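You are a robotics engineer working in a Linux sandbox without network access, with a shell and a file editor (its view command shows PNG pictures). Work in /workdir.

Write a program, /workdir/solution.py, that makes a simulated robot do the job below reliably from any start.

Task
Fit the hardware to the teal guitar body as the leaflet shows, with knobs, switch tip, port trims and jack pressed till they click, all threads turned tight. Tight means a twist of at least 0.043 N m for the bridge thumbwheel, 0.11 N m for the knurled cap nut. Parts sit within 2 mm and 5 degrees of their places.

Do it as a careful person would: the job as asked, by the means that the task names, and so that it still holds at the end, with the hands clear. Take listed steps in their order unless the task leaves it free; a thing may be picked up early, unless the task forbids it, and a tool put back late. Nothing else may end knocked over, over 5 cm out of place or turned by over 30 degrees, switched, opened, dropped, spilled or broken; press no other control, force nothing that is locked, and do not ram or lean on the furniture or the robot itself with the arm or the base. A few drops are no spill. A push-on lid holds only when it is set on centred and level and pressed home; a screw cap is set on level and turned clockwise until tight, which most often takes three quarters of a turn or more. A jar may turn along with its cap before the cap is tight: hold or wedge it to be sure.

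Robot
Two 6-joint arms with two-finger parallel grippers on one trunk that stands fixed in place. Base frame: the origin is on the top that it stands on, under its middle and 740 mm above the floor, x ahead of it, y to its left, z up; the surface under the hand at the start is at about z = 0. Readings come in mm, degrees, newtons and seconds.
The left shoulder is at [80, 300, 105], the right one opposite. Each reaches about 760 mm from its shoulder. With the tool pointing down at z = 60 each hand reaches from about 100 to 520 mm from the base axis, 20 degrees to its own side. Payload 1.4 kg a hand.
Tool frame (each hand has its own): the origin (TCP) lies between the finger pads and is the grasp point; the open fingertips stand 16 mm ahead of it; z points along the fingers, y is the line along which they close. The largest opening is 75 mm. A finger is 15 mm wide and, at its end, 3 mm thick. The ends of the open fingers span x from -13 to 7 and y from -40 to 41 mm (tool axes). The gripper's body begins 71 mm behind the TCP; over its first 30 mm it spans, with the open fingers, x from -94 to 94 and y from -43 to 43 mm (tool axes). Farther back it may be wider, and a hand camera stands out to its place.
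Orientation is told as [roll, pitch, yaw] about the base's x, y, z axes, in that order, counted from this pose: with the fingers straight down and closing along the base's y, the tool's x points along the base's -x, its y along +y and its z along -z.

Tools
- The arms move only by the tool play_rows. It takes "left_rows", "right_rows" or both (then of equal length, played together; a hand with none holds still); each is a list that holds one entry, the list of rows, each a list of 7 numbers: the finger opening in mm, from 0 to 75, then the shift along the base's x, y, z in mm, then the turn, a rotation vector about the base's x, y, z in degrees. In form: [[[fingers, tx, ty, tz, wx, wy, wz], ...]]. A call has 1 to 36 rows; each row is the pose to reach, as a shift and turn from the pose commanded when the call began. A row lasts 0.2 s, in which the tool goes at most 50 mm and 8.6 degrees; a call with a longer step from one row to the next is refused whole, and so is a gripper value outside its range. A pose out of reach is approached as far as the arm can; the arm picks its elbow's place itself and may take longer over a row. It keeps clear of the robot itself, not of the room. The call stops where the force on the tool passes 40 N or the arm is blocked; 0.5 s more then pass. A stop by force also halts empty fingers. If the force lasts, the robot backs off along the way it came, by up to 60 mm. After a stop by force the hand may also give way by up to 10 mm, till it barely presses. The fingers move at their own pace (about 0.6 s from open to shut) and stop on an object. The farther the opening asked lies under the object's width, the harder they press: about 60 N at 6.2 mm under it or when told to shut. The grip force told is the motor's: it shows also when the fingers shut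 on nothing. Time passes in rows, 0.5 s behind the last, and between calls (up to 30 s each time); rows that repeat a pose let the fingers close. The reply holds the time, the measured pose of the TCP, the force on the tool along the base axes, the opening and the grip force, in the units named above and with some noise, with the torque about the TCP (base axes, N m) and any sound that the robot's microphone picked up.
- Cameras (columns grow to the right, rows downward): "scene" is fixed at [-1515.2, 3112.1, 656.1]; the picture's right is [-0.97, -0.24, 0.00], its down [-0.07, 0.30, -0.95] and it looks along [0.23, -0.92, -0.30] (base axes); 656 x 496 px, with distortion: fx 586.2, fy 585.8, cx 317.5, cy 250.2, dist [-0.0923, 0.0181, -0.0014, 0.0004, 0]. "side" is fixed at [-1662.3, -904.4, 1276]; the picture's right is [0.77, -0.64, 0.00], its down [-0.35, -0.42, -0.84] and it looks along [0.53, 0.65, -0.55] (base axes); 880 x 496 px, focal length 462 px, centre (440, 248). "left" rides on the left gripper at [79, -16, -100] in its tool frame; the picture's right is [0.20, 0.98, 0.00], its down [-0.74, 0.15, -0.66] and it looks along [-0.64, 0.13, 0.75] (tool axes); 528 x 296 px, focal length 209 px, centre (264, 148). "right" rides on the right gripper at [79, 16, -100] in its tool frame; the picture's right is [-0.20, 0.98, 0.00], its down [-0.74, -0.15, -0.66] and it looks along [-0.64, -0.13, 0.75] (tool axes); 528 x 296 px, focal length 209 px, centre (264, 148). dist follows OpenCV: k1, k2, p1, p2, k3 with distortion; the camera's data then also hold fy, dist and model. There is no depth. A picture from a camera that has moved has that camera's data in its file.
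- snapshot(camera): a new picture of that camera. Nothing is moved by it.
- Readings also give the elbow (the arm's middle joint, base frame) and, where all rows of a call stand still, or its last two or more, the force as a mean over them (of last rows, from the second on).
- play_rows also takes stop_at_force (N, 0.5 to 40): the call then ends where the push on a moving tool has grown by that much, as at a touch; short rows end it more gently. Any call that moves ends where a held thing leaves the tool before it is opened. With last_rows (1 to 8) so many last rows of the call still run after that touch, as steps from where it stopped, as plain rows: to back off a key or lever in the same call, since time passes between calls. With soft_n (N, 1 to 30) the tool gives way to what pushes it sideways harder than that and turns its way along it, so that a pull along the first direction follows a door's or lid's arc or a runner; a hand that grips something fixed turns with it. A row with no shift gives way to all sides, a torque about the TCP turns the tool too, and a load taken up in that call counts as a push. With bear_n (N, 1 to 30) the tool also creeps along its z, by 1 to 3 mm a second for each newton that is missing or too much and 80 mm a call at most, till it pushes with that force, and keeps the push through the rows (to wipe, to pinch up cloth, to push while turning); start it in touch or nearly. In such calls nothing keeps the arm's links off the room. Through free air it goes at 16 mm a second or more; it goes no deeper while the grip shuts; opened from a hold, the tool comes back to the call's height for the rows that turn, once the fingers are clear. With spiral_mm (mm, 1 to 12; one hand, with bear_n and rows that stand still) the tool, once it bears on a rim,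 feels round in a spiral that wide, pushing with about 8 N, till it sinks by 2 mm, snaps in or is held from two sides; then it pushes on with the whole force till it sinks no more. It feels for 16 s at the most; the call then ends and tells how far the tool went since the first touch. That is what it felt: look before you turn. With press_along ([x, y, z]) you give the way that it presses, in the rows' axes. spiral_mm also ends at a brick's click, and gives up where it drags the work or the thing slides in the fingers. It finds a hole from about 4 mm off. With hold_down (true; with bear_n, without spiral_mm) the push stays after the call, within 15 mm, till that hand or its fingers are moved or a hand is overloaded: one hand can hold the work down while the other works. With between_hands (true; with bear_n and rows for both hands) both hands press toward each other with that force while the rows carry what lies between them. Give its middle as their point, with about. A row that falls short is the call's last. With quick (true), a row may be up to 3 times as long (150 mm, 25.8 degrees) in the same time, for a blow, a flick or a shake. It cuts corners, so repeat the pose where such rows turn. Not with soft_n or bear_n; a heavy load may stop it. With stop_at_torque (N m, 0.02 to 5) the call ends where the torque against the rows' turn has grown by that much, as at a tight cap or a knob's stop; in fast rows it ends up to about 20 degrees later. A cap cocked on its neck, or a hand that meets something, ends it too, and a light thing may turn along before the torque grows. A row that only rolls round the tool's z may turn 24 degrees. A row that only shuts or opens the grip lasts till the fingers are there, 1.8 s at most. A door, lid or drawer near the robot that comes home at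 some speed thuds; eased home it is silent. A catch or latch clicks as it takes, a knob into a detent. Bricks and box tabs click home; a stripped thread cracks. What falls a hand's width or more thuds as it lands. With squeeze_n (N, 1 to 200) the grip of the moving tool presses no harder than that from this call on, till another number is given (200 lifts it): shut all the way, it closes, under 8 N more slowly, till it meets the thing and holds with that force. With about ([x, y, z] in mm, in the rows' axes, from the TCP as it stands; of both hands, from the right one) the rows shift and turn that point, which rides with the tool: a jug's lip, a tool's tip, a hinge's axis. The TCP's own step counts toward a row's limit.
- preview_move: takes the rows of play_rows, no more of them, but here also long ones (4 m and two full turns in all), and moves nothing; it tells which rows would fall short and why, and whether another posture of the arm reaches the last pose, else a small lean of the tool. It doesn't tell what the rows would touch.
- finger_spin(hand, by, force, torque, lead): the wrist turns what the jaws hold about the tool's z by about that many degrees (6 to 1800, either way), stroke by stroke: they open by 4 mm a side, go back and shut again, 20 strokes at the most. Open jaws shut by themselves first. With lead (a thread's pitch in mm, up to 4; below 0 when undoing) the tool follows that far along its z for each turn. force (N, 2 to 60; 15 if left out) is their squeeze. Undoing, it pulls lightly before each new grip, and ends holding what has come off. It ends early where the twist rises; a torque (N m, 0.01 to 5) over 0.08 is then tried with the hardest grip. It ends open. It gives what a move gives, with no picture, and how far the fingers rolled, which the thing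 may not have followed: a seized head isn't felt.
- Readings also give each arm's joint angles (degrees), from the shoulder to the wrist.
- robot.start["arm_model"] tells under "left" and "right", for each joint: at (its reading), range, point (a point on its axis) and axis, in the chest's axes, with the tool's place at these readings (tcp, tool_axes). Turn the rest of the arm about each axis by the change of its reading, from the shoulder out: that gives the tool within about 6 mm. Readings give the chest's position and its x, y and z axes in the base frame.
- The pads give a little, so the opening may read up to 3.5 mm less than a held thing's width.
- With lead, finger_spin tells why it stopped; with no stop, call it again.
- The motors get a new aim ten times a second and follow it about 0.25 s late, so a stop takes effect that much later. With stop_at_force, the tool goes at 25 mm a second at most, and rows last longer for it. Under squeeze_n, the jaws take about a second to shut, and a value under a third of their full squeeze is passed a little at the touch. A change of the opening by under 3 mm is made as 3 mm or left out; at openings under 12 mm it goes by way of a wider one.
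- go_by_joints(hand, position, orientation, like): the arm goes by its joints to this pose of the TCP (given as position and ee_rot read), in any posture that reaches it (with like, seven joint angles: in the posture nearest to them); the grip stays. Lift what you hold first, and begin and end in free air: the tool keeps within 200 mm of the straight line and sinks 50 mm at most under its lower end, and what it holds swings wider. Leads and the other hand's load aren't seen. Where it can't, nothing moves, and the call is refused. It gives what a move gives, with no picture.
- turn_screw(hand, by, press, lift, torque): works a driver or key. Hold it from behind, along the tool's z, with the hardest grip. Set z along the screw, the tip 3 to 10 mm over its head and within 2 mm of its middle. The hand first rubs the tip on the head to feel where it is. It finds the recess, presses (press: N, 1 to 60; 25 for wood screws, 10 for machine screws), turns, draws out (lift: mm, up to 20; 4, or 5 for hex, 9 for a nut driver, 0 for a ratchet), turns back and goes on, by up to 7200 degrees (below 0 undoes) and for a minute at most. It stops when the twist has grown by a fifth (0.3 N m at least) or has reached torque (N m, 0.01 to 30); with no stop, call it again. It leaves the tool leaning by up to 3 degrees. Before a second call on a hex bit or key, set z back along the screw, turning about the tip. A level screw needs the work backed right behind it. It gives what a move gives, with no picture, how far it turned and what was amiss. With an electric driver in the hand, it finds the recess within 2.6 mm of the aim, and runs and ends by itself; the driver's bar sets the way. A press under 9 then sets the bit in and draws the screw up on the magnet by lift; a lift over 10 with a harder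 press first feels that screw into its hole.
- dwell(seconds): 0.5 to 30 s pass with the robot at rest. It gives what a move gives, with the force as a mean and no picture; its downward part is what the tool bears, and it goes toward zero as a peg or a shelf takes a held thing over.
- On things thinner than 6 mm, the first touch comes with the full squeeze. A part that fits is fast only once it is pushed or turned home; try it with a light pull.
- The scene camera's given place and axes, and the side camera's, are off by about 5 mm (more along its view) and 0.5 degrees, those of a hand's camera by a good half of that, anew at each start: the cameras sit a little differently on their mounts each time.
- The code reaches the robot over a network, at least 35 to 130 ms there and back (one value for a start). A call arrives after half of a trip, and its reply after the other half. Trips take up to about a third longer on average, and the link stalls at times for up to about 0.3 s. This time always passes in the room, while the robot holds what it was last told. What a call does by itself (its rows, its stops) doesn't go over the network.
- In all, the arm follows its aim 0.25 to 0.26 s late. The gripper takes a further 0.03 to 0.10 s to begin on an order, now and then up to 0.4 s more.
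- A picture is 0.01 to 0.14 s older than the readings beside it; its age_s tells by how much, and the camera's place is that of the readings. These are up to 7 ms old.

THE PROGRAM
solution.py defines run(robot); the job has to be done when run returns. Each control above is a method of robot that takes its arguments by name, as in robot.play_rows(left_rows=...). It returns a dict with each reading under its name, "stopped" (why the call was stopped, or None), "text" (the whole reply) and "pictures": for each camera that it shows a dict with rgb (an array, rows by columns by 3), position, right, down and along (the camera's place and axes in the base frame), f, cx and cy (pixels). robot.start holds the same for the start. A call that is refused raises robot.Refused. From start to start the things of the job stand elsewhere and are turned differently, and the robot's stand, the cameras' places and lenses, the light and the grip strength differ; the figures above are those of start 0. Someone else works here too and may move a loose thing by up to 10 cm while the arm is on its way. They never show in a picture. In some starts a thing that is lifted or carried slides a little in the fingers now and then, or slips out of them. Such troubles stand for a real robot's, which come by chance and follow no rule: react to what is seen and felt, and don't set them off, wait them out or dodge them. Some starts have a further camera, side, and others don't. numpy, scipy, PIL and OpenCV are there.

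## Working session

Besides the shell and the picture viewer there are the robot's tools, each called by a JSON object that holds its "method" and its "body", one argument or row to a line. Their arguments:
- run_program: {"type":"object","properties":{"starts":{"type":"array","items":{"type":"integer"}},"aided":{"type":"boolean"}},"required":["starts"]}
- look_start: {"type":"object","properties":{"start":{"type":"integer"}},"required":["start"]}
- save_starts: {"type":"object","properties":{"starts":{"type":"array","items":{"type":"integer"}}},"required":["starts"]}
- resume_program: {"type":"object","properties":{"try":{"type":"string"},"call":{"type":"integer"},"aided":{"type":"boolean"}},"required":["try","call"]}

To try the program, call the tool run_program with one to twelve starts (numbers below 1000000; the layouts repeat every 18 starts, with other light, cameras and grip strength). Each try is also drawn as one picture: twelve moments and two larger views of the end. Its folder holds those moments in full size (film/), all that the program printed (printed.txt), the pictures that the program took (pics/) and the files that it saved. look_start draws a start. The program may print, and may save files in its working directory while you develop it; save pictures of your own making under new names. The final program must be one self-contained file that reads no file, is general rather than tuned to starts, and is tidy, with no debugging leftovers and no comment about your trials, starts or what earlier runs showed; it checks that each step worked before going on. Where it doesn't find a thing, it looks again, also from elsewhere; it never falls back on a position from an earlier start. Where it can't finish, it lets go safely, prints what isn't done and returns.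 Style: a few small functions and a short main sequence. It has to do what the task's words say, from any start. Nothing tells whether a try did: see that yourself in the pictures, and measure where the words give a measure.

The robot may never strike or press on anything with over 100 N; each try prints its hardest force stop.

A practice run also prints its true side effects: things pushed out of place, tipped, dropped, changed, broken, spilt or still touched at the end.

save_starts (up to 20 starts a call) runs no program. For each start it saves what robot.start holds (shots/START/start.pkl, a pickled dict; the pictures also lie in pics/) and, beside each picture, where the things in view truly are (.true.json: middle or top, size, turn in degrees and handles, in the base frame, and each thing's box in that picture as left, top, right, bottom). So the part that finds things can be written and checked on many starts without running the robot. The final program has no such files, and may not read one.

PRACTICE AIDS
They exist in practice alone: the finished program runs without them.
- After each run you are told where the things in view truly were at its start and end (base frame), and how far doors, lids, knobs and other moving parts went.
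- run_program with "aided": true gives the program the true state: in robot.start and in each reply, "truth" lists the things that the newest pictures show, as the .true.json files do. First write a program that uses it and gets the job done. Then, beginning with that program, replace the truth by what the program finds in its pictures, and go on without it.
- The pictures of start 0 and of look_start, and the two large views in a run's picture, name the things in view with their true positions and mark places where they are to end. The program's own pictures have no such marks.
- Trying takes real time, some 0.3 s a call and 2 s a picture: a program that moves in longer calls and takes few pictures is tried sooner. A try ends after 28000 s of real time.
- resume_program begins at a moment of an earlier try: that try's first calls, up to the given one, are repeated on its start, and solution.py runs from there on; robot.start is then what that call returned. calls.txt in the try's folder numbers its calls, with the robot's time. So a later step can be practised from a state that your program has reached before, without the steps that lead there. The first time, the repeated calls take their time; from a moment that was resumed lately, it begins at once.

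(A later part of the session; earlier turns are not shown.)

```bash
cd /workdir; cat src/p8b_skills.py src/p9_main.py; cat dev/x1.py dev/wrap.py
```

```text
# ------------------------------------------------------------------------------------ looking closely

def see_load(arm, view):
    """Learns from a picture how the part sits in the fingers; once that was felt, only a clear slip counts."""
    model, frame = [(arm.load.kind.shape, arm.part)], arm.tool @ flat(z=10)
    firm = (0.01,) * 6 if arm.load.felt else (1.5, 0.4, 0.15, 0.3, 0.3, 0.5)
    match = fit(view, model, frame, firm, (3, 2, 1.5, 1.5))
    note('load', arm.load.felt, match.support, match.count, twist(inv(frame) @ match.move @ frame))  # dev
    slides = 0.3, [flat(z=-drop) for drop in (0, 4)]
    swings = 6, [frame @ pose(turn=(0, angle, 0)) @ inv(frame) for angle in (0, 8, -8)]
    for swing, starts in (slides, swings) if arm.load.kind.radius > 12 else (slides,):
        slip = max((fit(view, model, frame, (3, 0.4, 3, swing / 8, swing, swing / 8), (6, 4, 3, 2, 1.5), start)
                    for start in starts), key=lambda slip: slip.support)
        if slip.support > max(1.15 * match.support + 0.04, 0.4):
            note('SLIP', match.support, slip.support, twist(inv(frame) @ slip.move @ frame))  # dev
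            match, arm.load.felt = slip, False
    if match.support > 0.3:
        arm.load.hold = inv(arm.tool) @ match.move @ arm.part


def locate(cell, view, thing):
    """Finds how a mounted part lies in the play of its seat."""
    over = [other for other in cell.scene.group(thing.place) if other.kind is not BODY and other.pose[2, 3] > thing.pose[2, 3] + 1]
    match = fit(view.behind(model_of(over)), model_of([thing]), thing.pose, (0.7, 0.7, 0.01, 0.01, 0.01, 0.7), (3, 2, 1.5, 1.5))
    note('locate', thing.kind.name, match.support, match.count, step_to(thing.pose, match.move @ thing.pose))  # dev
    if match.support > 0.35 and match.count > 40:
        thing.offset = inv(thing.place.pose) @ match.move @ thing.pose


def focus(cell, arm, thing, point):
    """Looks closely at a thing; from then on the arm's poses near a point count from what the picture shows."""
    for again in (False, True):
        view = cell.look(arm)[0] if again else arm.view()
        own = cell.scene.without(view, thing.place)
        if arm.load:
            see_load(arm, view)
            own = own.behind([(arm.load.kind.shape, arm.part)])
        spread = (1.5, 1.5, 1, 0.2, 0.2, 0.3) if thing.rest is None else (3, 3, 0.4, 0.12, 0.12, 1)
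        match = fit(own, model_of(cell.scene.group(thing.place)), flat(*point), spread, (5, 3, 2, 1.5))
        note('focus', match.support, match.count, step_to(flat(*point), match.move @ flat(*point)))  # dev
        if match.support > 0.35:
            arm.correction = inv(match.move) @ arm.correction
            own.camera = view.camera = arm.camera
            dump(cell, arm, view)  # dev
            return own
    raise Trouble(f'the {thing.kind.name} is not where it was')


# ------------------------------------------------------------------------------------ handling

SQUEEZE = 60


def approach(cell, arm, thing, stance, gap):
    """Brings the empty hand to just above a thing; stance is the tool's pose on it, in the thing's frame."""
    def above(height):
        return arm.gauge.frames(arm.above(arm.gauge.joints_for(thing.pose @ stance), height))[-1, 0]

    arm.opening, planned = gap, thing.pose
    top = carry(planned, thing.kind.points)[:, 2].max() + 5 - carry(planned @ stance, finger_points(0))[:, 2].min()
    cell.travel(arm, arm.gauge.joints_for(above(top + 38))[0])
    _, seen = cell.look(arm)
    if thing.rest and not (thing.place in seen and thing in cell.scene.things):
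        cell.scene.remove(cell.scene.group(thing.place))
        raise Trouble(f'the {thing.kind.name} is gone')
    if norm(step_to(planned, thing.pose)[:3]) > 8:
        raise Trouble(f'the {thing.kind.name} was moved')
    if thing.rest and min(arm.clearances(cell.terrain(arm), arm.gauge.joints_for(thing.pose @ stance), gap - 4)[:2]) < -2.5:
        raise Trouble(f'something is in the way of the {thing.kind.name}')
    arm.check(arm.reach(above(top)))
    focus(cell, arm, thing, thing.pose[:3, 3])
    arm.settle(above(top), 1.3)


def grasp(arm, kind, width):
    arm.grip(0, squeeze_n=SQUEEZE)
    note('gripped', arm.gap, width, arm.force)  # dev
    if not width - 4 < arm.gap < width + 1.5:
        raise Trouble(f'the fingers did not close well on the {kind.name}')


def pick(cell, plan):
    arm, thing, stance, load = plan.arm, plan.thing, plan.stance, plan.load
    approach(cell, arm, thing, stance, plan.gap)
    arm.check(arm.reach(thing.pose @ stance, 5))
    arm.settle(thing.pose @ stance, 1, 2)
    note('at grasp', step_to(arm.tool, thing.pose @ stance))  # dev
    hold = inv(arm.tool) @ thing.pose @ stance @ load.hold
    hold[1, 3] = load.hold[1, 3]
    cell.scene.remove([thing])
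    grasp(arm, thing.kind, load.width)
    cell.scene.take(thing)
    arm.load = Load(load.rest, hold, load.width)
    arm.lift(45)


def release(arm):
    load, arm.load = arm.load, None
    arm.grip(opened(load.width, 9), squeeze_n=200)


def put_down(cell, arm, target):
    rest = arm.load.rest
    cell.travel(arm, arm.above(arm.gauge.joints_for(target @ inv(arm.load.hold)), 40))
    see_load(arm, cell.look(arm)[0])
    arm.check(arm.reach(flat(z=4) @ target @ inv(arm.load.hold)))
    arm.rise(arm.push(12) - 1)
    level = arm.part @ inv(rest.pose)
    note('put down', level[:3, 3], tilt_of(level), arm.force)  # dev
    release(arm)
    cell.scene.things += things_at(rest, flat(*level[:2, 3], 0, yaw_of(level)))
    arm.lift(50)


def free_hand(cell, arm):
    """After a mishap: puts aside what the hand still holds, and takes it up and away."""
    if arm.load and arm.gap < arm.load.width - 4:
        arm.load = None
    elif not arm.load and arm.opening == 0 and arm.gap > 3:
        arm.grip(opened(arm.gap, 9), squeeze_n=200)
    for _ in range(3):
        with suppress(Trouble):
            if arm not in cell.parked and min(arm.clearances(cell.terrain(arm), arm.joints, arm.gap)[:2]) < 25:
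                arm.lift(35)
            if arm.load:
                put_down(cell, arm, plan_aside(cell, arm))
            return
    if arm.load:
        release(arm)


def inspect(cell, arm, thing):
    """Looks at a mounted part from where the hand is; tells whether it shows, and is down in its seat."""
    view = focus(cell, arm, cell.body, thing.pose[:3, 3])
    match = fit(view, model_of([thing]), thing.pose, (0.5, 0.5, 4, 4, 4, 0.7), (7, 5, 3, 2, 1.5))
    high = np.max(carry(match.move @ thing.pose, thing.kind.points)[:, 2] - carry(thing.pose, thing.kind.points)[:, 2])
    note('INSPECT', thing.kind.name, match.support, match.count, high, step_to(thing.pose, match.move @ thing.pose))  # dev
    if high < 2.5:
        locate(cell, view, thing)
    return match.support > 0.3 and high < 3.5


def tap(cell, thing, most):
    """Presses on a mounted part with the shut fingers; gives the arm."""
    top = thing.pose @ flat(z=thing.kind.height)
    arm, tool = plan_tap(cell, top)
    stance = inv(thing.pose) @ flat(z=8) @ tool
    note('TAP', thing.kind.name, arm.name, 180 - tilt_of(tool))  # dev
    approach(cell, arm, thing, stance, 0)
    arm.settle(flat(z=3) @ thing.pose @ stance, 0.8, 2)
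    arm.rise(arm.push(16) - 1)
    arm.press(top[:3, 3], most)
    arm.lift(30)
    return arm


# ------------------------------------------------------------------------------------ fitting

@dataclass(eq=False)
class Seat:
    """Where a part goes on its host, and by which sort of fitting.

    In mm above that, it meets the host at entry, is surely in below inside, and is let go at release.
    """
    kind: Kind
    host: 'Seat'
    offset: np.ndarray
    entry: float
    inside: float
    fitting: type
    release: float = 0


class Fitting:
    """The work on a part that only has to rest in its seat; offset is the seat as that part has to be turned."""

    def __init__(self, cell, arm, seat, host, offset):
        self.cell, self.arm, self.seat, self.host, self.offset = cell, arm, seat, host, offset
        self.rim, self.lag, self.tries, self.thing = seat.entry, 0, iter(range(16)), None
        self.clicks = cell.clicks

    @property
    def goal(self):
        return self.host.pose @ self.offset

    @property
    def height(self):
        return self.arm.part[2, 3] - self.goal[2, 3]

    @property
    def to_go(self):
        """The height of the part above its seat, counted from where the rim was felt."""
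        return self.height - self.rim + self.seat.entry

    @property
    def clicked(self):
        return self.cell.clicks > self.clicks

    def tool_at(self, shift):
        return pose(shift) @ self.goal @ inv(self.arm.load.hold)

    def focus(self):
        view = focus(self.cell, self.arm, self.host, self.goal[:3, 3])
        if self.host.kind is not BODY:
            locate(self.cell, view, self.host)

    def arrive(self):
        arm = self.arm
        self.cell.travel(arm, arm.above(arm.gauge.joints_for(self.tool_at((0, 0, self.seat.entry))), 30))
        self.cell.look(arm)
        self.focus()

    def lower(self, aside, start, floor):
        """Lines the part up at a height, by pictures, and lowers it lightly till it is held up."""
        for _ in range(2):
            self.arm.settle(self.tool_at((*aside, start)), 0.6, 2)
            self.focus()
            miss = step_to(self.arm.tool, self.tool_at((*aside, start)))
            note('line', miss)  # dev
            if norm(miss * (1, 1, 0.2, 0.5, 0.5, 0.7)) < 0.45:
                break
        else:
            self.arm.settle(self.tool_at((*aside, start)), 0.45, 1)
        self.lag = self.arm.push(self.height - floor)
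        self.focus()

    def ease(self, height):
        """Takes the command back to this height above where the part is."""
        self.arm.rise(self.lag + height)
        self.lag = max(-height, 0)

    def feel_rim(self):
        """Rests the part beside its seat: the rim's height shows how far from the camera the part is."""
        arm, kind = self.arm, self.seat.kind
        across = (arm.tool[:2, 1] if kind.turns == ROUND else self.goal[:2, 0])
        self.lower(across / norm(across) * min(4.3, 0.62 * kind.points[:, 0].max()), self.seat.entry + 6, self.seat.entry - 6)
        error, ray = self.height - self.seat.entry, arm.part[:3, 3] - arm.camera[:3, 3]
        ray /= norm(ray)
        note('PROBE', kind.name, error, ray, step_to(self.goal, arm.part), arm.force)  # dev
        if abs(error) < 5:
            arm.load.hold = inv(arm.tool) @ pose(-error * ray * ray[2] / (ray[2] ** 2 + 0.035)) @ arm.part
            self.rim = self.height
        arm.load.felt = True
        self.ease(self.seat.entry + 3 - self.height)

    def wiggle(self, size):
        """Rocks a part that hangs halfway in, under a light push, so that it slides off what holds it up."""
        self.ease(-1.8)
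        before, phase = self.height, np.linspace(0, 2 * np.pi, 31)[1:]
        sway = size * np.c_[np.sin(5 * phase), np.sin(2 * phase), np.zeros(30)] @ self.goal[:3, :3].T
        self.arm.check(self.arm.play(np.c_[sway, np.zeros((30, 2)), 0.3 * size * np.sin(3 * phase)]))
        self.lag = self.arm.push(self.height - self.seat.release + 3, self.lag + self.height - before)
        self.focus()
        note('WIGGLE', size, before, self.height, step_to(self.goal, self.arm.part))  # dev

    def insert(self):
        """Feels the part into its seat: where it is held up, it is lifted and tried a little beside."""
        arm, seat = self.arm, self.seat
        for count in self.tries:
            if count:
                self.ease(self.rim + 3 - self.height)
            if count % 5 == 0 or not arm.load.felt:
                self.feel_rim()
            radius, angle = 0.5 * np.sqrt(max(count - 1, 0)), 2.4 * (count - 2)
            aside = carry(flat(yaw=yaw_of(arm.camera)), (0.7 * radius * np.sin(angle), radius * np.cos(angle), 0))[:2]
            self.lower(aside, self.rim + 3, seat.release - 3)
            note('TRY', seat.kind.name, count, aside, step_to(self.goal, arm.part), self.rim, arm.force)  # dev
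            for size in (3, 5):
                if seat.inside <= self.to_go < seat.entry - 3 and not self.clicked:
                    self.wiggle(size)
            if self.to_go < seat.inside or self.clicked:
                return
        raise Trouble(f'the {seat.kind.name} did not go in')

    def set_in(self):
        self.insert()
        self.ease(-1)

    def let_go(self):
        """Leaves the part in its seat, as a thing on the body."""
        kind, level = self.seat.kind, BODY_TOP - self.goal[2, 3]
        self.thing = Thing(kind, self.host.place, inv(self.host.place.pose) @ self.goal, None,
                           sunk(kind.shape, level) if level > 0 else kind.shape)
        release(self.arm)
        self.cell.scene.things.append(self.thing)
        self.cell.fitted[self.seat] = self.thing
        self.arm.lift(32)

    def secure(self):
        """Makes sure of the part once it is let go; tells whether that is confirmed."""
        if inspect(self.cell, self.arm, self.thing):
            return True
        self.cell.look_at(self.arm, near(self.thing.pose, 50))
        if not inspect(self.cell, self.arm, self.thing):
            self.arm = tap(self.cell, self.thing, 10)
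        return inspect(self.cell, self.arm, self.thing)


class PushFit(Fitting):
    """A part that clicks home: it is pressed in the grip where the fingers have room for that, else with their tips."""

    def set_in(self):
        super().set_in()
        while not (self.seat.release or self.clicked):
            self.arm.press(self.arm.part[:3, 3], 22)
            self.lag = 0
            self.focus()
            note('PRESSED', self.to_go, self.clicked)  # dev
            if self.clicked or self.to_go < 3.5:
                break
            super().set_in()

    def secure(self):
        for most in (27, 32):
            inspect(self.cell, self.arm, self.thing)
            if self.clicked:
                return True
            self.arm = tap(self.cell, self.thing, most)
        return inspect(self.cell, self.arm, self.thing) or self.clicked


class Thread(Fitting):
    """A nut: so many turns take it down its thread of 1 mm pitch, and it is ended with this twist."""
    NUTS = {NUT: (6.2, 0.155), WHEEL: (3, 0.1)}
    turned = 0

    def set_in(self):
        """Sets the nut on and gives it a first turn, as far as the arm has room."""
        self.insert()
        self.ease(-2)
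        arm, axis = self.arm, flat(*self.goal[:3, 3])
        tools = np.array([axis @ flat(yaw=-angle) @ inv(axis) @ arm.tool for angle in range(0, 121, STRIDE)])
        joints = arm.gauge.joints_for(inv(arm.correction) @ tools)
        fingers, palm, _ = arm.clearances(self.cell.terrain(arm), joints, arm.load.width + 9, loaded=False)
        count = np.argmin(np.r_[(arm.gauge.room(joints) > 4) & (fingers > -1.5) & (palm > 5), False])
        if count > 2:
            arm.check(arm.pass_through(tools[1:count]))
            self.turned = (count - 1) * STRIDE / 360

    def secure(self):
        """Turns the nut down, stroke by stroke, till it resists twice in a row."""
        cell, thing, (turns, torque) = self.cell, self.thing, self.NUTS[self.seat.kind]
        arm, tools = plan_stroke(cell, thing)
        note('RANGE', arm.name, self.turned * 360, len(tools) * STRIDE, 180 - tilt_of(tools[0]))  # dev
        tools, width, reached, tight = inv(thing.pose) @ tools, thing.kind.grips[0].width, 0, 0
        approach(cell, arm, thing, flat(z=turns) @ tools[0], opened(width, 9))
        for _ in range(int(2 * turns * 360 / STRIDE / len(tools)) + 4):
            stroke = flat(z=max(turns - self.turned, 0)) @ thing.pose @ tools
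            if reached > 1:
                arm.check(arm.pass_through(stroke[reached - 1::-1]))
            arm.settle(stroke[0], 0.9, 3)
            grasp(arm, thing.kind, width)
            free = arm.moment[2]
            stopped = arm.pass_through(stroke[1:], stop_at_torque=torque)['stopped']
            reached = np.argmin(norm(twist(inv(stroke) @ arm.tool)))
            self.turned += reached * STRIDE / 360
            tight = (tight + 1) * (self.turned > 0.7 * turns and bool(stopped or arm.moment[2] - free > torque))
            note('STROKE', self.turned * 360, free, arm.moment[2], arm.gap, arm.force, stopped, tight)  # dev
            arm.grip(opened(width, 9))
            if tight == 2:
                break
        arm.lift(32)
        inspect(cell, arm, thing)
        return tight == 2


def fetch(cell, seat, host, lost):
    """Plans the next move of a part for a seat; where none is known, it is sought, first where it was lost."""
    if not cell.scene.loose(seat.kind):
        cell.search(seat.kind, lost)
    goal = flat(z=seat.release) @ host.pose @ seat.offset
    plans = [plan_move(cell, thing, goal, seat.entry - seat.release + 16) for thing in cell.scene.loose(seat.kind)]
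    plan = min(plans, key=lambda plan: plan.cost + 200 * ramp(plan.thing.place.merit, 0.3, 0.1))
    note('PLAN', seat.kind.name, plan.arm.name, plan.cost, plan.direct, 180 - tilt_of(plan.thing.pose @ plan.stance), 180 - tilt_of(plan.target @ inv(plan.load.hold)), plan.thing.pose[:2, 3], plan.gap)  # dev
    if plan.cost >= NO_WAY:
        raise Trouble(f'the {seat.kind.name} is out of reach')
    return plan


def recover(cell, seat, trouble):
    print(f'{seat.kind.name}: {trouble}')
    for arm in cell.arms:
        free_hand(cell, arm)


def bring(cell, seat):
    """Brings a part to its seat, trying again after a mishap; gives the fitting."""
    host, lost = cell.fitted.get(seat.host, cell.body), cell.body.pose
    for _ in range(12):
        plan, fitting = fetch(cell, seat, host, lost), None
        try:
            pick(cell, plan)
            if plan.direct:
                fitting = seat.fitting(cell, plan.arm, seat, host, flat(z=-seat.release) @ inv(host.pose) @ plan.target)
                fitting.arrive()
                fitting.set_in()
                fitting.let_go()
            else:
                put_down(cell, plan.arm, plan.target)
        except Trouble as trouble:
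            lost = plan.arm.tool
            recover(cell, seat, trouble)
        if seat in cell.fitted:
            return fitting
    raise Trouble(f'the {seat.kind.name} could not be fitted')


def fit_part(cell, seat):
    """Fits a part; tells whether it is confirmed to be fast."""
    fitting = bring(cell, seat)
    for _ in range(3):
        try:
            return fitting.secure()
        except Trouble as trouble:
            recover(cell, seat, trouble)
    return False


# ------------------------------------------------------------------------------------ the job

PICKUP_SEATS = [Seat(kind, None, flat(*at, -10, 90), 10, 2.5, Fitting) for kind, at in zip((BLACK, SILVER), CAVITIES)]
PANEL_SEAT = Seat(PANEL, None, flat(*SLOT, -18), 18, 2.5, Fitting)
SEATS = [
    *PICKUP_SEATS,
    *[Seat(RING, seat, flat(z=10), seat.kind.height - 10, 2.5, Fitting) for seat in PICKUP_SEATS],
    Seat(TAILPIECE, None, flat(0, STUDS[0][1], 3.3, 90), 16.7, 2.5, Fitting),
    *[Seat(NUT, None, flat(*at, 11.2), 8.8, 7.4, Thread) for at in STUDS],
    *[Seat(WHEEL, None, flat(*at, 2.2), 17.8, 5.5, Thread) for at in POSTS],
    Seat(BRIDGE, None, flat(0, POSTS[0][1], 7.8, 90), 12.2, 2.5, Fitting),
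    PANEL_SEAT,
    Seat(TIP, PANEL_SEAT, flat(*LEVER, 28), 9, 6.3, PushFit),
    *[Seat(KNOB, PANEL_SEAT, flat(*at, 22.3), 12.4, 9.4, PushFit) for at in SHAFTS],
    Seat(JACK, None, flat(*JACK_HOLE, -21), 21, 14, PushFit, 6),
    Seat(LARGE_TRIM, None, flat(*LARGE_PORT, -12), 12, 9, PushFit, 5),
    *[Seat(SMALL_TRIM, None, flat(*at, -12), 12, 9, PushFit, 5) for at in SMALL_PORTS]]


def run(robot):
    cell, unsure = Cell(robot), []
    try:
        cell.survey()
        for seat in SEATS:
            if not fit_part(cell, seat):
                unsure.append(seat.kind.name)
    except Trouble as trouble:
        print(f'Stopped: {trouble}.')
    for arm in cell.arms:
        free_hand(cell, arm)
        with suppress(Trouble):
            cell.park(arm)
    undone = [seat.kind.name for seat in SEATS if seat not in cell.fitted]
    print(f"Not fitted: {', '.join(undone) or 'nothing'}. Fitted but not confirmed: {', '.join(unsure) or 'nothing'}.")
def trial(robot):
    cell = Cell(robot)
    cell.survey()
    checkpoint(cell, 'survey')
    resumed(cell)


def resumed(cell):
    for k, seat in enumerate(SEATS):
        if seat in cell.fitted or seat.host and seat.host not in cell.fitted: continue
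        try:
            if not fit_part(cell, seat): print('unconfirmed', seat.kind.name)
        except Trouble as t:
            print('FAILED', t)
            for arm in cell.arms:
                if arm.load:
                    arm.lift(40); cell.park(arm); release(arm)
        checkpoint(cell, seat.kind.name)
    arm = cell.arms[0]
    for _ in range(2): cell.look_at(arm, near(cell.body.pose, 130))
    for arm in cell.arms: cell.park(arm)


# ======== development wrapper
import pickle as _pk, time as _time, os as _os, traceback as _tb, zlib as _zl
_LOG, _TXT, _DUMPS, _T0 = [], [], [], _time.time()
_STATE = dict(base=0, resume=RESUME_FILE)


def _fmt(v):
    if isinstance(v, np.ndarray): return '[' + ' '.join(_fmt(x) for x in v) + ']'
    if isinstance(v, (float, np.floating)): return '%.2f' % v if abs(v) < 10 else '%.1f' % v
    if isinstance(v, (tuple, list)): return '(' + ' '.join(_fmt(x) for x in v) + ')'
    return str(v)


def note(*a):
    _TXT.append('%d %s' % (_STATE['base'] + len(_LOG) - 1, ' '.join(map(_fmt, a))))


def dump(cell, arm, view, **more):
    things = [(t.kind.name, t.pose, t.rest is not None, None if t.shape is None else min(p.points[:, 2].min() for p in t.shape)) for t in cell.scene.things]
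    _DUMPS.append(dict(call=_STATE['base'] + len(_LOG) - 1, arm=arm.name, camera=view.camera, tool=arm.tool, gap=arm.gap, things=things, joints=arm.joints,
                       load=arm.load and (arm.load.kind.name, arm.load.hold), **more))


class _Pick(_pk.Pickler):
    def persistent_id(self, o):
        if isinstance(o, _Robot) or o is _STATE.get('robot'): return ('robot',)
        if isinstance(o, Kind): return ('kind', o.name)
        if isinstance(o, Seat): return ('seat', SEATS.index(o))
        if isinstance(o, Rest): return ('rest', RESTS.index(o))
        if isinstance(o, type) and o.__name__ in _OWN: return ('class', o.__name__)
        if isinstance(o, dict) and o is _STATE.get('outlooks'): return ('outlooks',)


class _Unpick(_pk.Unpickler):
    def persistent_load(self, p):
        if p[0] == 'robot': return _STATE['robot']
        if p[0] == 'kind': return next(k for k in globals().values() if isinstance(k, Kind) and k.name == p[1])
        if p[0] == 'seat': return SEATS[p[1]]
        if p[0] == 'rest': return RESTS[p[1]]
        if p[0] == 'class': return globals()[p[1]]


_OWN = [k for k, v in list(globals().items()) if isinstance(v, type) and v.__module__ == Trouble.__module__]


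def checkpoint(cell, name=''):
    n = _STATE['base'] + len(_LOG) - 1
    _STATE['outlooks'] = cell.outlooks
    note('CHECKPOINT', name, 'real %.0f' % (_time.time() - _T0), 'cpu %.0f' % _time.process_time())
    with open('ck%04d.pkl' % n, 'wb') as f: _Pick(f).dump(cell)


def restore(path, robot):
    _STATE['robot'] = robot
    import io
    cell = _Unpick(io.BytesIO(path) if isinstance(path, bytes) else open(path, 'rb')).load()
    if robot is not None:
        robot.start = dict(robot.start, pictures={n: dict(rgb=np.zeros((296, 528, 3), np.uint8), f=209, cx=264, cy=148) for n in SHOULDERS})
        cell.outlooks = {a: outlooks(a) for a in cell.arms}
    return cell


class _Robot:
    def __init__(self, robot):
        self._robot, self.start, self.Refused = robot, robot.start, robot.Refused
        self._keep('start', {}, robot.start)

    def _keep(self, name, k, r):
        r = dict(r); r['pictures'] = {c: {a: b for a, b in p.items() if a != 'rgb'} for c, p in r.get('pictures', {}).items()}
        _LOG.append((name, k, r))
        extra = [l for l in r.get('text', '').split('\n') if name != 'start' and name != 'snapshot' and not l.startswith(('time', 'left_', 'right_', 'chest', 'head pan')) and 'joints allow' not in l]
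        if extra: note('TEXT', name, ' | '.join(extra)[:400])

    def __getattr__(self, name):
        def call(**k):
            r = getattr(self._robot, name)(**k)
            self._keep(name, k, r)
            return r
        return call


_run = run


def run(robot):
    import builtins
    def _print(*a):
        note('PRINT', *a); builtins.print(*a)
    globals()['print'] = _print
    try:
        robot = _STATE['robot'] = _Robot(robot)
        if _STATE['resume']:
            _STATE['base'] = RESUME_CALL
            resumed(restore(_STATE['resume'], robot))
        else:
            (globals().get('trial') or _run)(robot)
    except BaseException:
        builtins.print(_tb.format_exc()[-700:]); note(_tb.format_exc())
    finally:
        note('END real %.0f cpu %.0f' % (_time.time() - _T0, _time.process_time()))
        _pk.dump((_STATE['base'], _LOG, _DUMPS), open('log.pkl', 'wb'))
        open('log.txt', 'w').write('\n'.join(_TXT) + '\n')
```

```bash
cd /workdir; cat dev/env.py dev/ed.py dev/tm.py; ls dev; ls runs 2>/dev/null | tail -20; ls
```

```text
"""offline environment: execs the sources with the dev wrapper"""
import sys,glob,pickle,os,time
sys.path.insert(0,'/workdir/dev')
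for _f in sorted(glob.glob('/workdir/src/p*.py')): exec(compile(open(_f).read(),_f,'exec'))
RESUME_FILE,RESUME_CALL=None,0
exec(compile(open('/workdir/dev/wrap.py').read(),'/workdir/dev/wrap.py','exec'))
from util import mont
import builtins
np.set_printoptions(precision=2,suppress=True,linewidth=220)
KINDS={k.name:k for k in list(globals().values()) if isinstance(k,Kind)}
TXT=_TXT
def rundir(run): return sorted(glob.glob(f'/workdir/runs/{run}*' if '_' not in run else f'/workdir/runs/{run}'))[0]
class Run:
    def __init__(s,run):
        s.dir=rundir(run); s.base,s.log,s.dumps=pickle.load(open(s.dir+'/log.pkl','rb'))
    def reply(s,call): return s.log[call-s.base][2]
    def picture(s,call,cam=None):
        r=s.reply(call); cam=cam or list(r['pictures'])[0]; p=dict(r['pictures'][cam])
        if not hasattr(s,'files'):
            fs=sorted(glob.glob(f'{s.dir}/pics/*_left.png')+glob.glob(f'{s.dir}/pics/*_right.png'),key=lambda f:int(os.path.basename(f).split('_')[0]))
            s.files=dict(zip([i+s.base for i,l in enumerate(s.log) if l[0]=='snapshot'][::-1],fs[::-1]))
        f=[s.files.get(call,f'{s.dir}/pics/000_{cam}.png')]
        p['rgb']=np.ascontiguousarray(cv2.imread(f[0])[:,:,::-1]); return p
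    def dump(s,call): return [d for d in s.dumps if d['call']==call][-1]
    def view(s,d):
        v=View(s.picture(d['call']),d['camera']).behind([(hand_shape(d['gap']),d['tool'])],2); v.balance(np.array([4.75,0,0])); return v
    def model(s,d):
        m=[(KINDS[n].shape if lv is None else sunk(KINDS[n].shape,lv),T) for n,T,_,lv in sorted(d['things'],key=lambda t:t[0]=='guitar body' or -t[1][2,3]-KINDS[t[0]].height)]
        return ([(KINDS[d['load'][0]].shape,d['tool']@d['load'][1])] if d['load'] else [])+m
    def cell(s,call=None):
        f=sorted(glob.glob(s.dir+'/ck*.pkl'))[-1] if call is None else f'{s.dir}/ck{call:04d}.pkl'
        return restore(f,None)
class Fake:
    """ideal kinematic robot; pictures from a given run's start"""
    class Refused(Exception): pass
    def __init__(s,start): s.start=start; s.r=dict(start)
    def play_rows(s,**k):
        for h in SHOULDERS:
            if h+'_rows' in k:
                T0=read_pose(s.r,h); last=T0; assert len(k[h+'_rows'][0])<=36
                for row in k[h+'_rows'][0]:
                    T=stepped(T0,np.array(row[1:])); d=step_to(last,T); last=T
                    assert norm(d[:3])<50 and norm(d[3:])<8.6,d
                s.r=dict(s.r); s.r[h+'_position']=T[:3,3]; s.r[h+'_ee_rot']=Rotation.from_matrix((T@inv(DOWN))[:3,:3]).as_euler('xyz',degrees=True); s.r[h+'_finger_gap']=row[0]
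        s.r['stopped']=None; return s.r
    def snapshot(s,camera): return s.start
class Replay:
    class Refused(Exception): pass
    def __init__(s,R,at=None):
        s.R=R; s.i=R.base if at is None else at
        s.start=dict(R.reply(s.i)); s.start['pictures']={c:R.picture(s.i,c) for c in s.start['pictures'] if c in SHOULDERS}
        _STATE['base']=s.i; _LOG[:]=[None]
    def __getattr__(s,name):
        def call(**k):
            s.i+=1; _LOG.append(None)
            if s.i-s.R.base>=len(s.R.log): raise EOFError
            n,kk,r=s.R.log[s.i-s.R.base]; assert n==name,(s.i,n,name)
            r=dict(r); r['pictures']={c:s.R.picture(s.i,c) for c in r['pictures']}; return r
        return call
def overlay(view,model,centre=None,half=40,size=300,scale=1,gamma=1):
    im=(255*(np.clip(view.rgb,0,255)/255)**gamma).astype(np.uint8)
    if centre is None: x0,y0,x1,y1=0,0,im.shape[1],im.shape[0]
    else:
        c=view.project(np.array(centre,float)); hp=max(int(half*view.f/max(view.depth(centre),30)),6); scale=size/(2*hp)
        x0,y0=int(c[0])-hp,int(c[1])-hp;x1,y1=x0+2*hp,y0+2*hp
    M=np.array([[scale,0,-(x0-0.5)*scale-0.5],[0,scale,-(y0-0.5)*scale-0.5]])
    out=cv2.warpAffine(im,M,(int(round((x1-x0)*scale)),int(round((y1-y0)*scale))),flags=cv2.INTER_CUBIC)
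    if model:
        P,px,N,t=view.edges(model,spacing=max(5/scale,0.8))
        for (u,v),tt in zip(px,t): cv2.circle(out,(int((u-x0)*scale*8-4),int((v-y0)*scale*8-4)),5,[(255,0,255),(255,0,0),(0,255,0),(0,128,255),(255,255,0),(0,255,255)][tt],-1,cv2.LINE_AA,3)
    return out
SHORT={'open black pickup':'black pickup','covered silver pickup':'silver pickup','pickup ring':'pickup ring','gold bridge':'bridge','silver tailpiece':'tailpiece','control panel':'control panel','black knob':'knob','bridge thumbwheel':'thumbwheel','knurled cap nut':'cap nut','amber switch tip':'switch tip','jack socket':'jack','large port trim':'large port trim','small port trim':'small port trim','teal guitar body':'guitar body','peg board':'peg board'}
def truth_of(R,upto=10**9):
    out=[]
    for i,(n,k,r) in enumerate(R.log[:upto]):
        for t in r.get('truth') or []:
            if t['name'] in SHORT and 'centre' in t and not any(u['k']==SHORT[t['name']] and norm(np.subtract(u['centre'],t['centre']))<6 for u in out): out.append(dict(t,k=SHORT[t['name']]))
    return out
def reprocess(R,upto=10**9,each=None):
    rp=Replay(R); cell=Cell(rp); TXT.clear()
    for i,(n,k,r) in enumerate(R.log[:upto]):
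        if n=='play_rows':
            for a in cell.arms:
                if a.name+'_rows' in k:
                    T0=a.reading
                    for row in k[a.name+'_rows'][0][:-2]: a.went_by(solve_joints(inv(a.gauge.shoulder)@stepped(T0,np.array(row[1:]))))
                    a.take(r)
        if n=='snapshot':
            a=[a for a in cell.arms if a.name==k['camera']][0]; rp.i=i-1; _LOG[:]=[None]*i
            v,seen=cell.look(a)
            if each: each(i,cell,a,v)
    return cell
def compare(cell,truth):
    P=[];Q=[];out=[]
    def mid(t): return carry(t.pose,(8,-10.5,0) if t.kind is BODY else (0,0,t.kind.height/2))[:2]
    for t in cell.scene.things:
        c=[u for u in truth if u['k']==t.kind.name and norm(mid(t)-u['centre'][:2])<45]
        if c: u=min(c,key=lambda u:norm(mid(t)-u['centre'][:2])); P.append(mid(t));Q.append(u['centre'][:2]);out.append(u)
        else: print('   FALSE',t.kind.name,mid(t))
    print('   missing',[(u['k'],u['centre'][:2]) for u in truth if not any(u is o for o in out)])
    P,Q=np.array(P),np.array(Q); A=cv2.estimateAffinePartial2D(P,Q,method=cv2.LMEDS)[0]; s=np.hypot(A[0,0],A[0,1]); e=norm(P@A[:,:2].T+A[:,2]-Q)
    print('   found',len(P),'of',len(truth),'shift',(Q-P).mean(0),'scale %.4f yaw %.2f'%(s,np.degrees(np.arctan2(A[1,0],A[0,0]))),'err med %.1f max %.1f'%(np.median(e),e.max()),out[e.argmax()]['k'])
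__all__=[k for k in globals() if not k.startswith("__")]
def replay_from(run,ck,hook=None):
    """restores a checkpoint and replays the logged replies through resumed()-like code"""
    R=Run(run); rp=Replay(R,ck); cell=restore(f'{R.dir}/ck{ck:04d}.pkl',rp); _STATE['base']=ck; _LOG[:]=[None]
    return R,rp,cell
__all__=[k for k in globals() if not k.startswith("__")]
def sub(path, old, new, count=1):
    path='/workdir/src/'+path if not path.startswith('/') else path
    s=open(path).read(); assert s.count(old)>=1,(path,old); open(path,'w').write(s.replace(old,new,count))
def between(path, a, b, new):
    path='/workdir/src/'+path
    s=open(path).read(); i=s.index(a); j=s.index(b,i) if b else len(s); open(path,'w').write(s[:i]+new+s[j:])
"""tm.py RUN:CK ... : terrain maps"""
import sys; sys.path.insert(0,'/workdir/dev')
from env import *
def tmap(cell,R=None,margin=0):
    t=cell.scene.terrain(); m=t.maps[margin]
    im=cv2.applyColorMap(np.clip(m*0.85,0,255).astype(np.uint8),cv2.COLORMAP_TURBO)
    b=np.kron(cell.scene.bare,np.ones((5,5)))>0
    im[(m==0)&~b]=(90,90,90)
    px=lambda p:(int((p[1]-CORNER[1])/2),int((p[0]-CORNER[0])/2))
    if R:
        done=set()
        for n,k,r in R.log:
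            for t in r.get('truth') or []:
                if t['name'] in('hardware leaflet','biscuit tin') and t['name'] not in done:
                    done.add(t['name']); T=flat(*t['centre'][:2],0,t['yaw']); a,b_=np.array(t['size'][:2])/2
                    cv2.polylines(im,[np.array([px(p) for p in carry(T,[(a,b_,0),(-a,b_,0),(-a,-b_,0),(a,-b_,0)])])],True,(255,255,255),2)
    return im,px
if __name__=='__main__':
    ims=[]
    for a in sys.argv[1:]:
        r,c=a.split(':'); R=Run(r); im,px=tmap(R.cell(int(c) if c else None),R); cv2.putText(im,a,(10,30),0,1,(255,255,255),2); ims.append(im if len(sys.argv)<3 else cv2.resize(im,None,fx=0.66 if len(sys.argv)<6 else .45,fy=0.66 if len(sys.argv)<6 else .45,interpolation=cv2.INTER_AREA))
    cols=1 if len(ims)==1 else 2 if len(ims)<5 else 3; ims+=[ims[0]*0]*(-len(ims)%cols)
    cv2.imwrite('/workdir/tmp/v.png',np.vstack([np.hstack(ims[k:k+cols]) for k in range(0,len(ims),cols)]))
ba0.py
ba1.py
ba2.py
ba3.py
bias.py
crops.py
dry.py
e1.py
e2.py
e3.py
e4.py
e5.py
ed.py
env.py
ev.py
he.py
kin0.py
lab.py
layouts.py
lg.py
p1_geo.py
p2_vision.py
p3_shapes.py
p4_gauge.py
plan18.py
pv.py
rw.py
sfit.py
shapefit.py
slips.py
st.py
t1.py
t10.py
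t11.py
t12.py
t13.py
t14.py
t15.py
t16.py
t17.py
t18.py
t19.py
t2.py
t20.py
t21.py
t22.py
t23.py
t24.py
t25.py
t26.py
t27.py
t28.py
t29.py
t3.py
t30.py
t31.py
t32.py
t33.py
t34.py
t35.py
t36.py
t37.py
t4.py
t5.py
t6.py
t7.py
t8.py
t9.py
t_ba.py
t_ba2.py
t_body.py
t_cal.py
t_cal2.py
t_fing.py
t_fing2.py
t_fingers.py
t_parts0.py
t_parts1.py
t_parts2.py
t_parts3.py
t_parts4.py
t_parts5.py
tm.py
tr.py
util.py
v.py
wh.py
wrap.py
x1.py
x2.py
x3.py
x4.py
x5.py
z.py
017_start10
017_start11
017_start12
017_start14
017_start15
017_start16
018_start18
018_start19
018_start23
018_start24
018_start25
018_start28
018_start29
018_start30
018_start31
018_start32
018_start33
018_start34
019_start0
019_start18
build.py
dev
pics
runs
shots
solution.py
src
src_v2
src_v3
start0
tmp
```

```bash
cd /workdir; cp -r src src_v4; ls runs; ls runs/018_start23 | head -30; ls runs/019_start0; cat dev/lg.py dev/st.py | head -60; df -h . | tail -1
```

```text
002_start1
003_start0
004_start13
005_start13
005_start2
005_start6
006_start2
006_start9
007_start2
007_start20
008_start2
009_start13
009_start2
009_start7
010_start0
010_start4
010_start9
011_start0
012_start0
013_start0
013_start3
013_start9
014_start3
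015_start2
015_start3
015_start4
015_start9
016_start0
016_start1
016_start13
016_start17
016_start2
016_start3
016_start4
016_start5
016_start6
016_start7
016_start8
016_start9
017_start10
017_start11
017_start12
017_start14
017_start15
017_start16
018_start18
018_start19
018_start23
018_start24
018_start25
018_start28
018_start29
018_start30
018_start31
018_start32
018_start33
018_start34
019_start0
019_start18
calls.txt
ck0088.pkl
ck0150.pkl
ck0211.pkl
ck0251.pkl
ck0296.pkl
ck0359.pkl
ck0510.pkl
ck0648.pkl
ck0759.pkl
ck0847.pkl
ck0892.pkl
ck0935.pkl
ck1082.pkl
ck1114.pkl
ck1158.pkl
ck1203.pkl
ck1245.pkl
ck1351.pkl
ck1410.pkl
ck1470.pkl
ck1527.pkl
film
film.png
log.pkl
log.txt
pics
printed.txt
solution.py
calls.txt
film
film.png
log.pkl
log.txt
pics
prev.pkl
printed.txt
solution.py
import sys,glob,re
d=sorted(glob.glob(f'/workdir/runs/{sys.argv[1]}'))[0]; a=int(sys.argv[2]) if len(sys.argv)>2 else -1; b=int(sys.argv[3]) if len(sys.argv)>3 else 10**9
skip=sys.argv[4].split(',') if len(sys.argv)>4 else ['cand','sight','fingers','look','unmatched']
for l in open(d+'/log.txt'):
    l=re.sub(r'(\| )?head pan, tilt: \[.*?\]( \|)?|; the commanded pose.*','',l); w=l.split()
    if w[1:]==['TEXT','play_rows']: continue
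    if w and w[0].isdigit():
        if not a<=int(w[0])<=b or (len(w)>1 and w[1] in skip): continue
    print(l.rstrip()[:260])
"""st.py RUNPREFIX: stats of tries, probes, inspects, strokes"""
import sys,glob,re,collections
import numpy as np
ds=sorted(glob.glob(f'/workdir/runs/{sys.argv[1]}_start*'),key=lambda d:int(d.split('start')[-1]))
what=sys.argv[2:] or ['try']
nums=lambda s:[float(x) for x in re.findall(r'-?\d+\.?\d*',s)]
tries=collections.defaultdict(list); probes=collections.defaultdict(list); insp=collections.defaultdict(list)
for d in ds:
    s=d.split('start')[-1]
    for l in open(d+'/log.txt'):
        m=re.match(r'(\d+) (TRY|PROBE|INSPECT) ([a-z ]+?) (-?\d.*)',l)
        if not m: continue
        c,tag,k,v=m[1],m[2],m[3],nums(m[4])
        if tag=='TRY':
            if v[0]==0: tries[k].append([s,c,1])
            else: tries[k][-1][2]=int(v[0])+1
        if tag=='PROBE': probes[k].append(v[0])
        if tag=='INSPECT': insp[k].append((s,c,v[0],v[1],v[2]))
if 'try' in what:
    for k in tries: print('%-16s'%k,' '.join(str(n) if n<4 else f'{n}(s{s}:{c})' for s,c,n in tries[k]))
if 'probe' in what:
    for k in probes: print('%-16s'%k,' '.join('%.1f'%n for n in probes[k]))
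if 'insp' in what:
    for k in insp: print('%-16s'%k,' '.join('%.2f/%.1f'%(a,h)+('' if a>0.3 and h<2 else f'(s{s}:{c})') for s,c,a,n,h in insp[k]))
/dev/vda        252G  5.3G   76G   7% /
```

View /workdir/start0/pics/000_side.png

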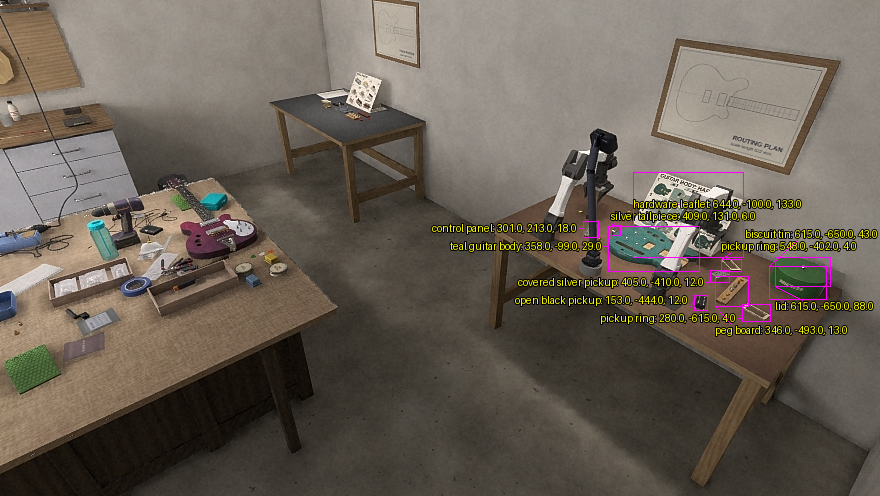

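```bash
cd /workdir; cat dev/slips.py; python3 dev/slips.py 016 | cut -c1-200; python3 dev/slips.py 017 | cut -c1-200;  python3 dev/slips.py 018 | cut -c1-200; cat dev/plan18.py | head -40
```

```text
import sys; sys.path.insert(0,'/workdir/dev')
from env import *
for dd in sorted(d for p in sys.argv[1:] for d in glob.glob(f'/workdir/runs/{p}_*')):
    if 'left the tool' not in open(dd+'/log.txt').read(): continue
    R=Run(os.path.basename(dd))
    for i,(n,k,r) in enumerate(R.log):
        if 'left the tool' in str(r.get('stopped')):
            h='left' if 'left_rows' in k else 'right'
            g=max(j for j in range(i) if R.log[j][1].get('squeeze_n')==60)
            name=[l for l in open(dd+'/log.txt') if ' PLAN ' in l and int(l.split()[0])<=i+R.base][-1].split(' PLAN ')[1].split(' left')[0].split(' right')[0]
            p=np.array(r[h+'_position']); print(dd[-11:],i+R.base,name,r['stopped'][:18],'calls after grasp',i-g,'time %.1f'%(r['time']-R.log[g][2]['time']),'grasp at',np.round(R.log[g][2][h+'_position']),'tool',p.round(),'gap',r[h+'_finger_gap'],r.get('heard'))
            out=[]
            for j in range(i,min(i+25,len(R.log))):
                ts=[t for t in R.log[j][2].get('truth') or [] if SHORT.get(t['name'])==name and 'centre' in t and norm(np.subtract(t['centre'][:2],p[:2]))<200]
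                for t in ts:
                    if (t['centre'],t['tilt']) not in out: out.append((t['centre'],t['tilt']))
            print('     ',out[:3])
016_start13 1401 large port trim stopped in row 5 ( calls after grasp 1 time 1.5 grasp at [172.  -2.  27.] tool [173.  -2.  71.] gap 0.0 None
      [([170.0, -8.0, 8.0], 0)]
016_start17 300 tailpiece stopped in row 5 ( calls after grasp 1 time 1.8 grasp at [586. 570.  22.] tool [586. 569.  69.] gap 0.0 None
      [([591.0, 567.0, 6.0], 0), ([592.0, 567.0, 6.0], 0), ([591.0, 567.0, 51.0], 0)]
/016_start2 1183 jack stopped in row 16  calls after grasp 2 time 5.5 grasp at [ 251. -413.   21.] tool [ 247. -226.   64.] gap 0.0 None
      [([254.0, -227.0, 16.0], 146), ([234.0, -241.0, 10.0], 80), ([234.0, -242.0, 10.0], 80)]
/016_start5 1194 jack stopped in row 5 ( calls after grasp 1 time 1.5 grasp at [175.  43.  30.] tool [175.  46.  74.] gap 0.0 None
      [([192.0, 43.0, 10.0], 84), ([192.0, 45.0, 10.0], 80), ([192.0, 46.0, 52.0], 80)]
018_start18 263 tailpiece stopped in row 5 ( calls after grasp 1 time 1.8 grasp at [408. 134.  19.] tool [409. 133.  63.] gap 0.0 None
      [([408.0, 128.0, 6.0], 0), ([409.0, 128.0, 6.0], 0), ([407.0, 128.0, 48.0], 0)]
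018_start28 135 silver pickup stopped in row 5 ( calls after grasp 2 time 3.6 grasp at [ 320. -541.   32.] tool [ 338. -495.  111.] gap 0.0 None
      [([308.0, -521.0, 12.0], 0), ([306.0, -521.0, 54.0], 0), ([336.0, -428.0, 120.0], 10)]
018_start28 231 pickup ring stopped in row 5 ( calls after grasp 4 time 7.1 grasp at [ 578. -587.   12.] tool [ 193. -513.   17.] gap 0.0 None
      [([197.0, -545.0, 4.0], 0), ([198.0, -544.0, 4.0], 0), ([199.0, -545.0, 49.0], 0)]
018_start28 1116 jack stopped in row 8 ( calls after grasp 2 time 3.6 grasp at [ 266. -644.   24.] tool [ 379. -526.  131.] gap 0.0 thud
      [([377.0, -559.0, 14.0], 110), ([368.0, -566.0, 10.0], 80), ([368.0, -566.0, 10.0], 81)]
018_start31 300 tailpiece stopped in row 4 ( calls after grasp 1 time 1.3 grasp at [353. 223.  20.] tool [352. 223.  62.] gap 0.0 None
      [([353.0, 230.0, 6.0], 0), ([353.0, 229.0, 6.0], 0), ([353.0, 230.0, 48.0], 1)]
018_start31 310 tailpiece stopped in row 1 ( calls after grasp 2 time 2.7 grasp at [354. 223.  19.] tool [355. 222.  64.] gap 0.0 None
      [([365.0, 236.0, 6.0], 180), ([366.0, 236.0, 6.0], 180), ([365.0, 237.0, 50.0], 180)]
018_start31 1203 jack stopped in row 5 ( calls after grasp 1 time 1.6 grasp at [ 369. -547.   21.] tool [ 368. -548.   65.] gap 0.0 None
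      [([310.0, -568.0, 12.0], 99), ([296.0, -565.0, 10.0], 80), ([296.0, -565.0, 10.0], 81)]
"""plans all seats offline on the survey checkpoints"""
import sys; sys.path.insert(0,'/workdir/dev')
from env import *
def survey_cell(s):
    d=glob.glob(f'/workdir/runs/01[67]_start{s}')[0]; c=restore(sorted(glob.glob(d+'/ck*.pkl'))[0],None)
    for a in c.arms:
        a.shunned=[]; a.last_goal=np.zeros(6); a.joints=np.array([100.*a.side,0,90,70,0,0]); c.parked.add(a)
    return c
def short(n): return {'black pickup':'blk','silver pickup':'slv','pickup ring':'ring','tailpiece':'tail','cap nut':'nut','thumbwheel':'whl','bridge':'brg','control panel':'pnl','switch tip':'tip','large port trim':'LT','small port trim':'st'}.get(n,n)
def virtual(cell,seat):
    host=cell.fitted.get(seat.host,cell.body); out=[]
    for _ in range(4):
        if not cell.scene.loose(seat.kind): return out+['MISSING']
        try: p=fetch(cell,seat,host,None)
        except Trouble: return out+['NOWAY%s'%cell.scene.loose(seat.kind)[0].pose[:2,3].round()]
        out.append('%s%d/%d%s'%(p.arm.name[0],p.cost,round(180-tilt_of(p.thing.pose@p.stance)),'s' if p.gap==75 and p.load.width<60 else ''))
        cell.scene.remove([p.thing])
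        if p.direct:
            T=flat(z=-seat.release)@p.target; level=BODY_TOP-T[2,3]
            t=Thing(seat.kind,host.place,inv(host.place.pose)@T,None,sunk(seat.kind.shape,level) if level>0 else seat.kind.shape)
            cell.scene.things.append(t); cell.fitted[seat]=t; return out
        cell.scene.things+=things_at(p.load.rest,p.target@inv(p.load.rest.pose))
    return out+['LOOP']
if __name__=='__main__':
  for s in map(int,sys.argv[1:]):
    cell=survey_cell(s); t0=time.time(); line=[]
    for seat in SEATS:
        if seat.host and seat.host not in cell.fitted: continue
        o=virtual(cell,seat)
        if len(o)>1 or not o[0][1].isdigit() or int(o[0][1:].split('/')[0])>60: line.append(short(seat.kind.name)+':'+'>'.join(o))
    print(s,'by %d'%cell.body.pose[1,3],' '.join(line),'(%.0fs)'%(time.time()-t0),flush=True)
  import resource; print('max MB',resource.getrusage(resource.RUSAGE_SELF).ru_maxrss//1024)
```

```bash
cd /workdir; cat > dev/t38.py <<'E'
"""try-to-try correlation of landing drift"""
import sys,glob,re
import numpy as np
nums=lambda s:[float(x) for x in re.findall(r'-?\d+\.?\d*',s)]
P=[]; first=[]
for d in glob.glob('/workdir/runs/01[78]_start*'):
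    last=[]
    for l in open(d+'/log.txt'):
        m=re.match(r'(\d+) TRY ([a-z ]+?) (-?\d.*)',l)
        if not m: continue
        v=nums(m[3]); c=int(v[0]); aside=np.array(v[1:3]); land=np.array(v[3:5]); z=v[5]; rim=v[9]
        if c==0: last=[]
        if abs(z-rim)<1.5:
            dr=land-aside
            if last: P.append((*last[-1],*np.mean(last,0),*dr))
            else: first.append(dr)
            last.append(dr)
P=np.array(P); print(len(P),'rms drift',np.sqrt((P[:,4:]**2).mean()),'first',np.sqrt((np.array(first)**2).mean()))
for a,name in ((0,'last'),(2,'mean')):
    k=(P[:,a:a+2]*P[:,4:]).sum()/(P[:,a:a+2]**2).sum(); print(name,'gain',k,'rms after',np.sqrt(((P[:,4:]-k*P[:,a:a+2])**2).mean()))
E
python3 dev/t38.py
```

```text
94 rms drift 0.9197499081908197 first 0.9275620887959084
last gain 0.5629343383648946 rms after 0.7517703943367061
mean gain 0.7762781325416067 rms after 0.6777946035078571
```

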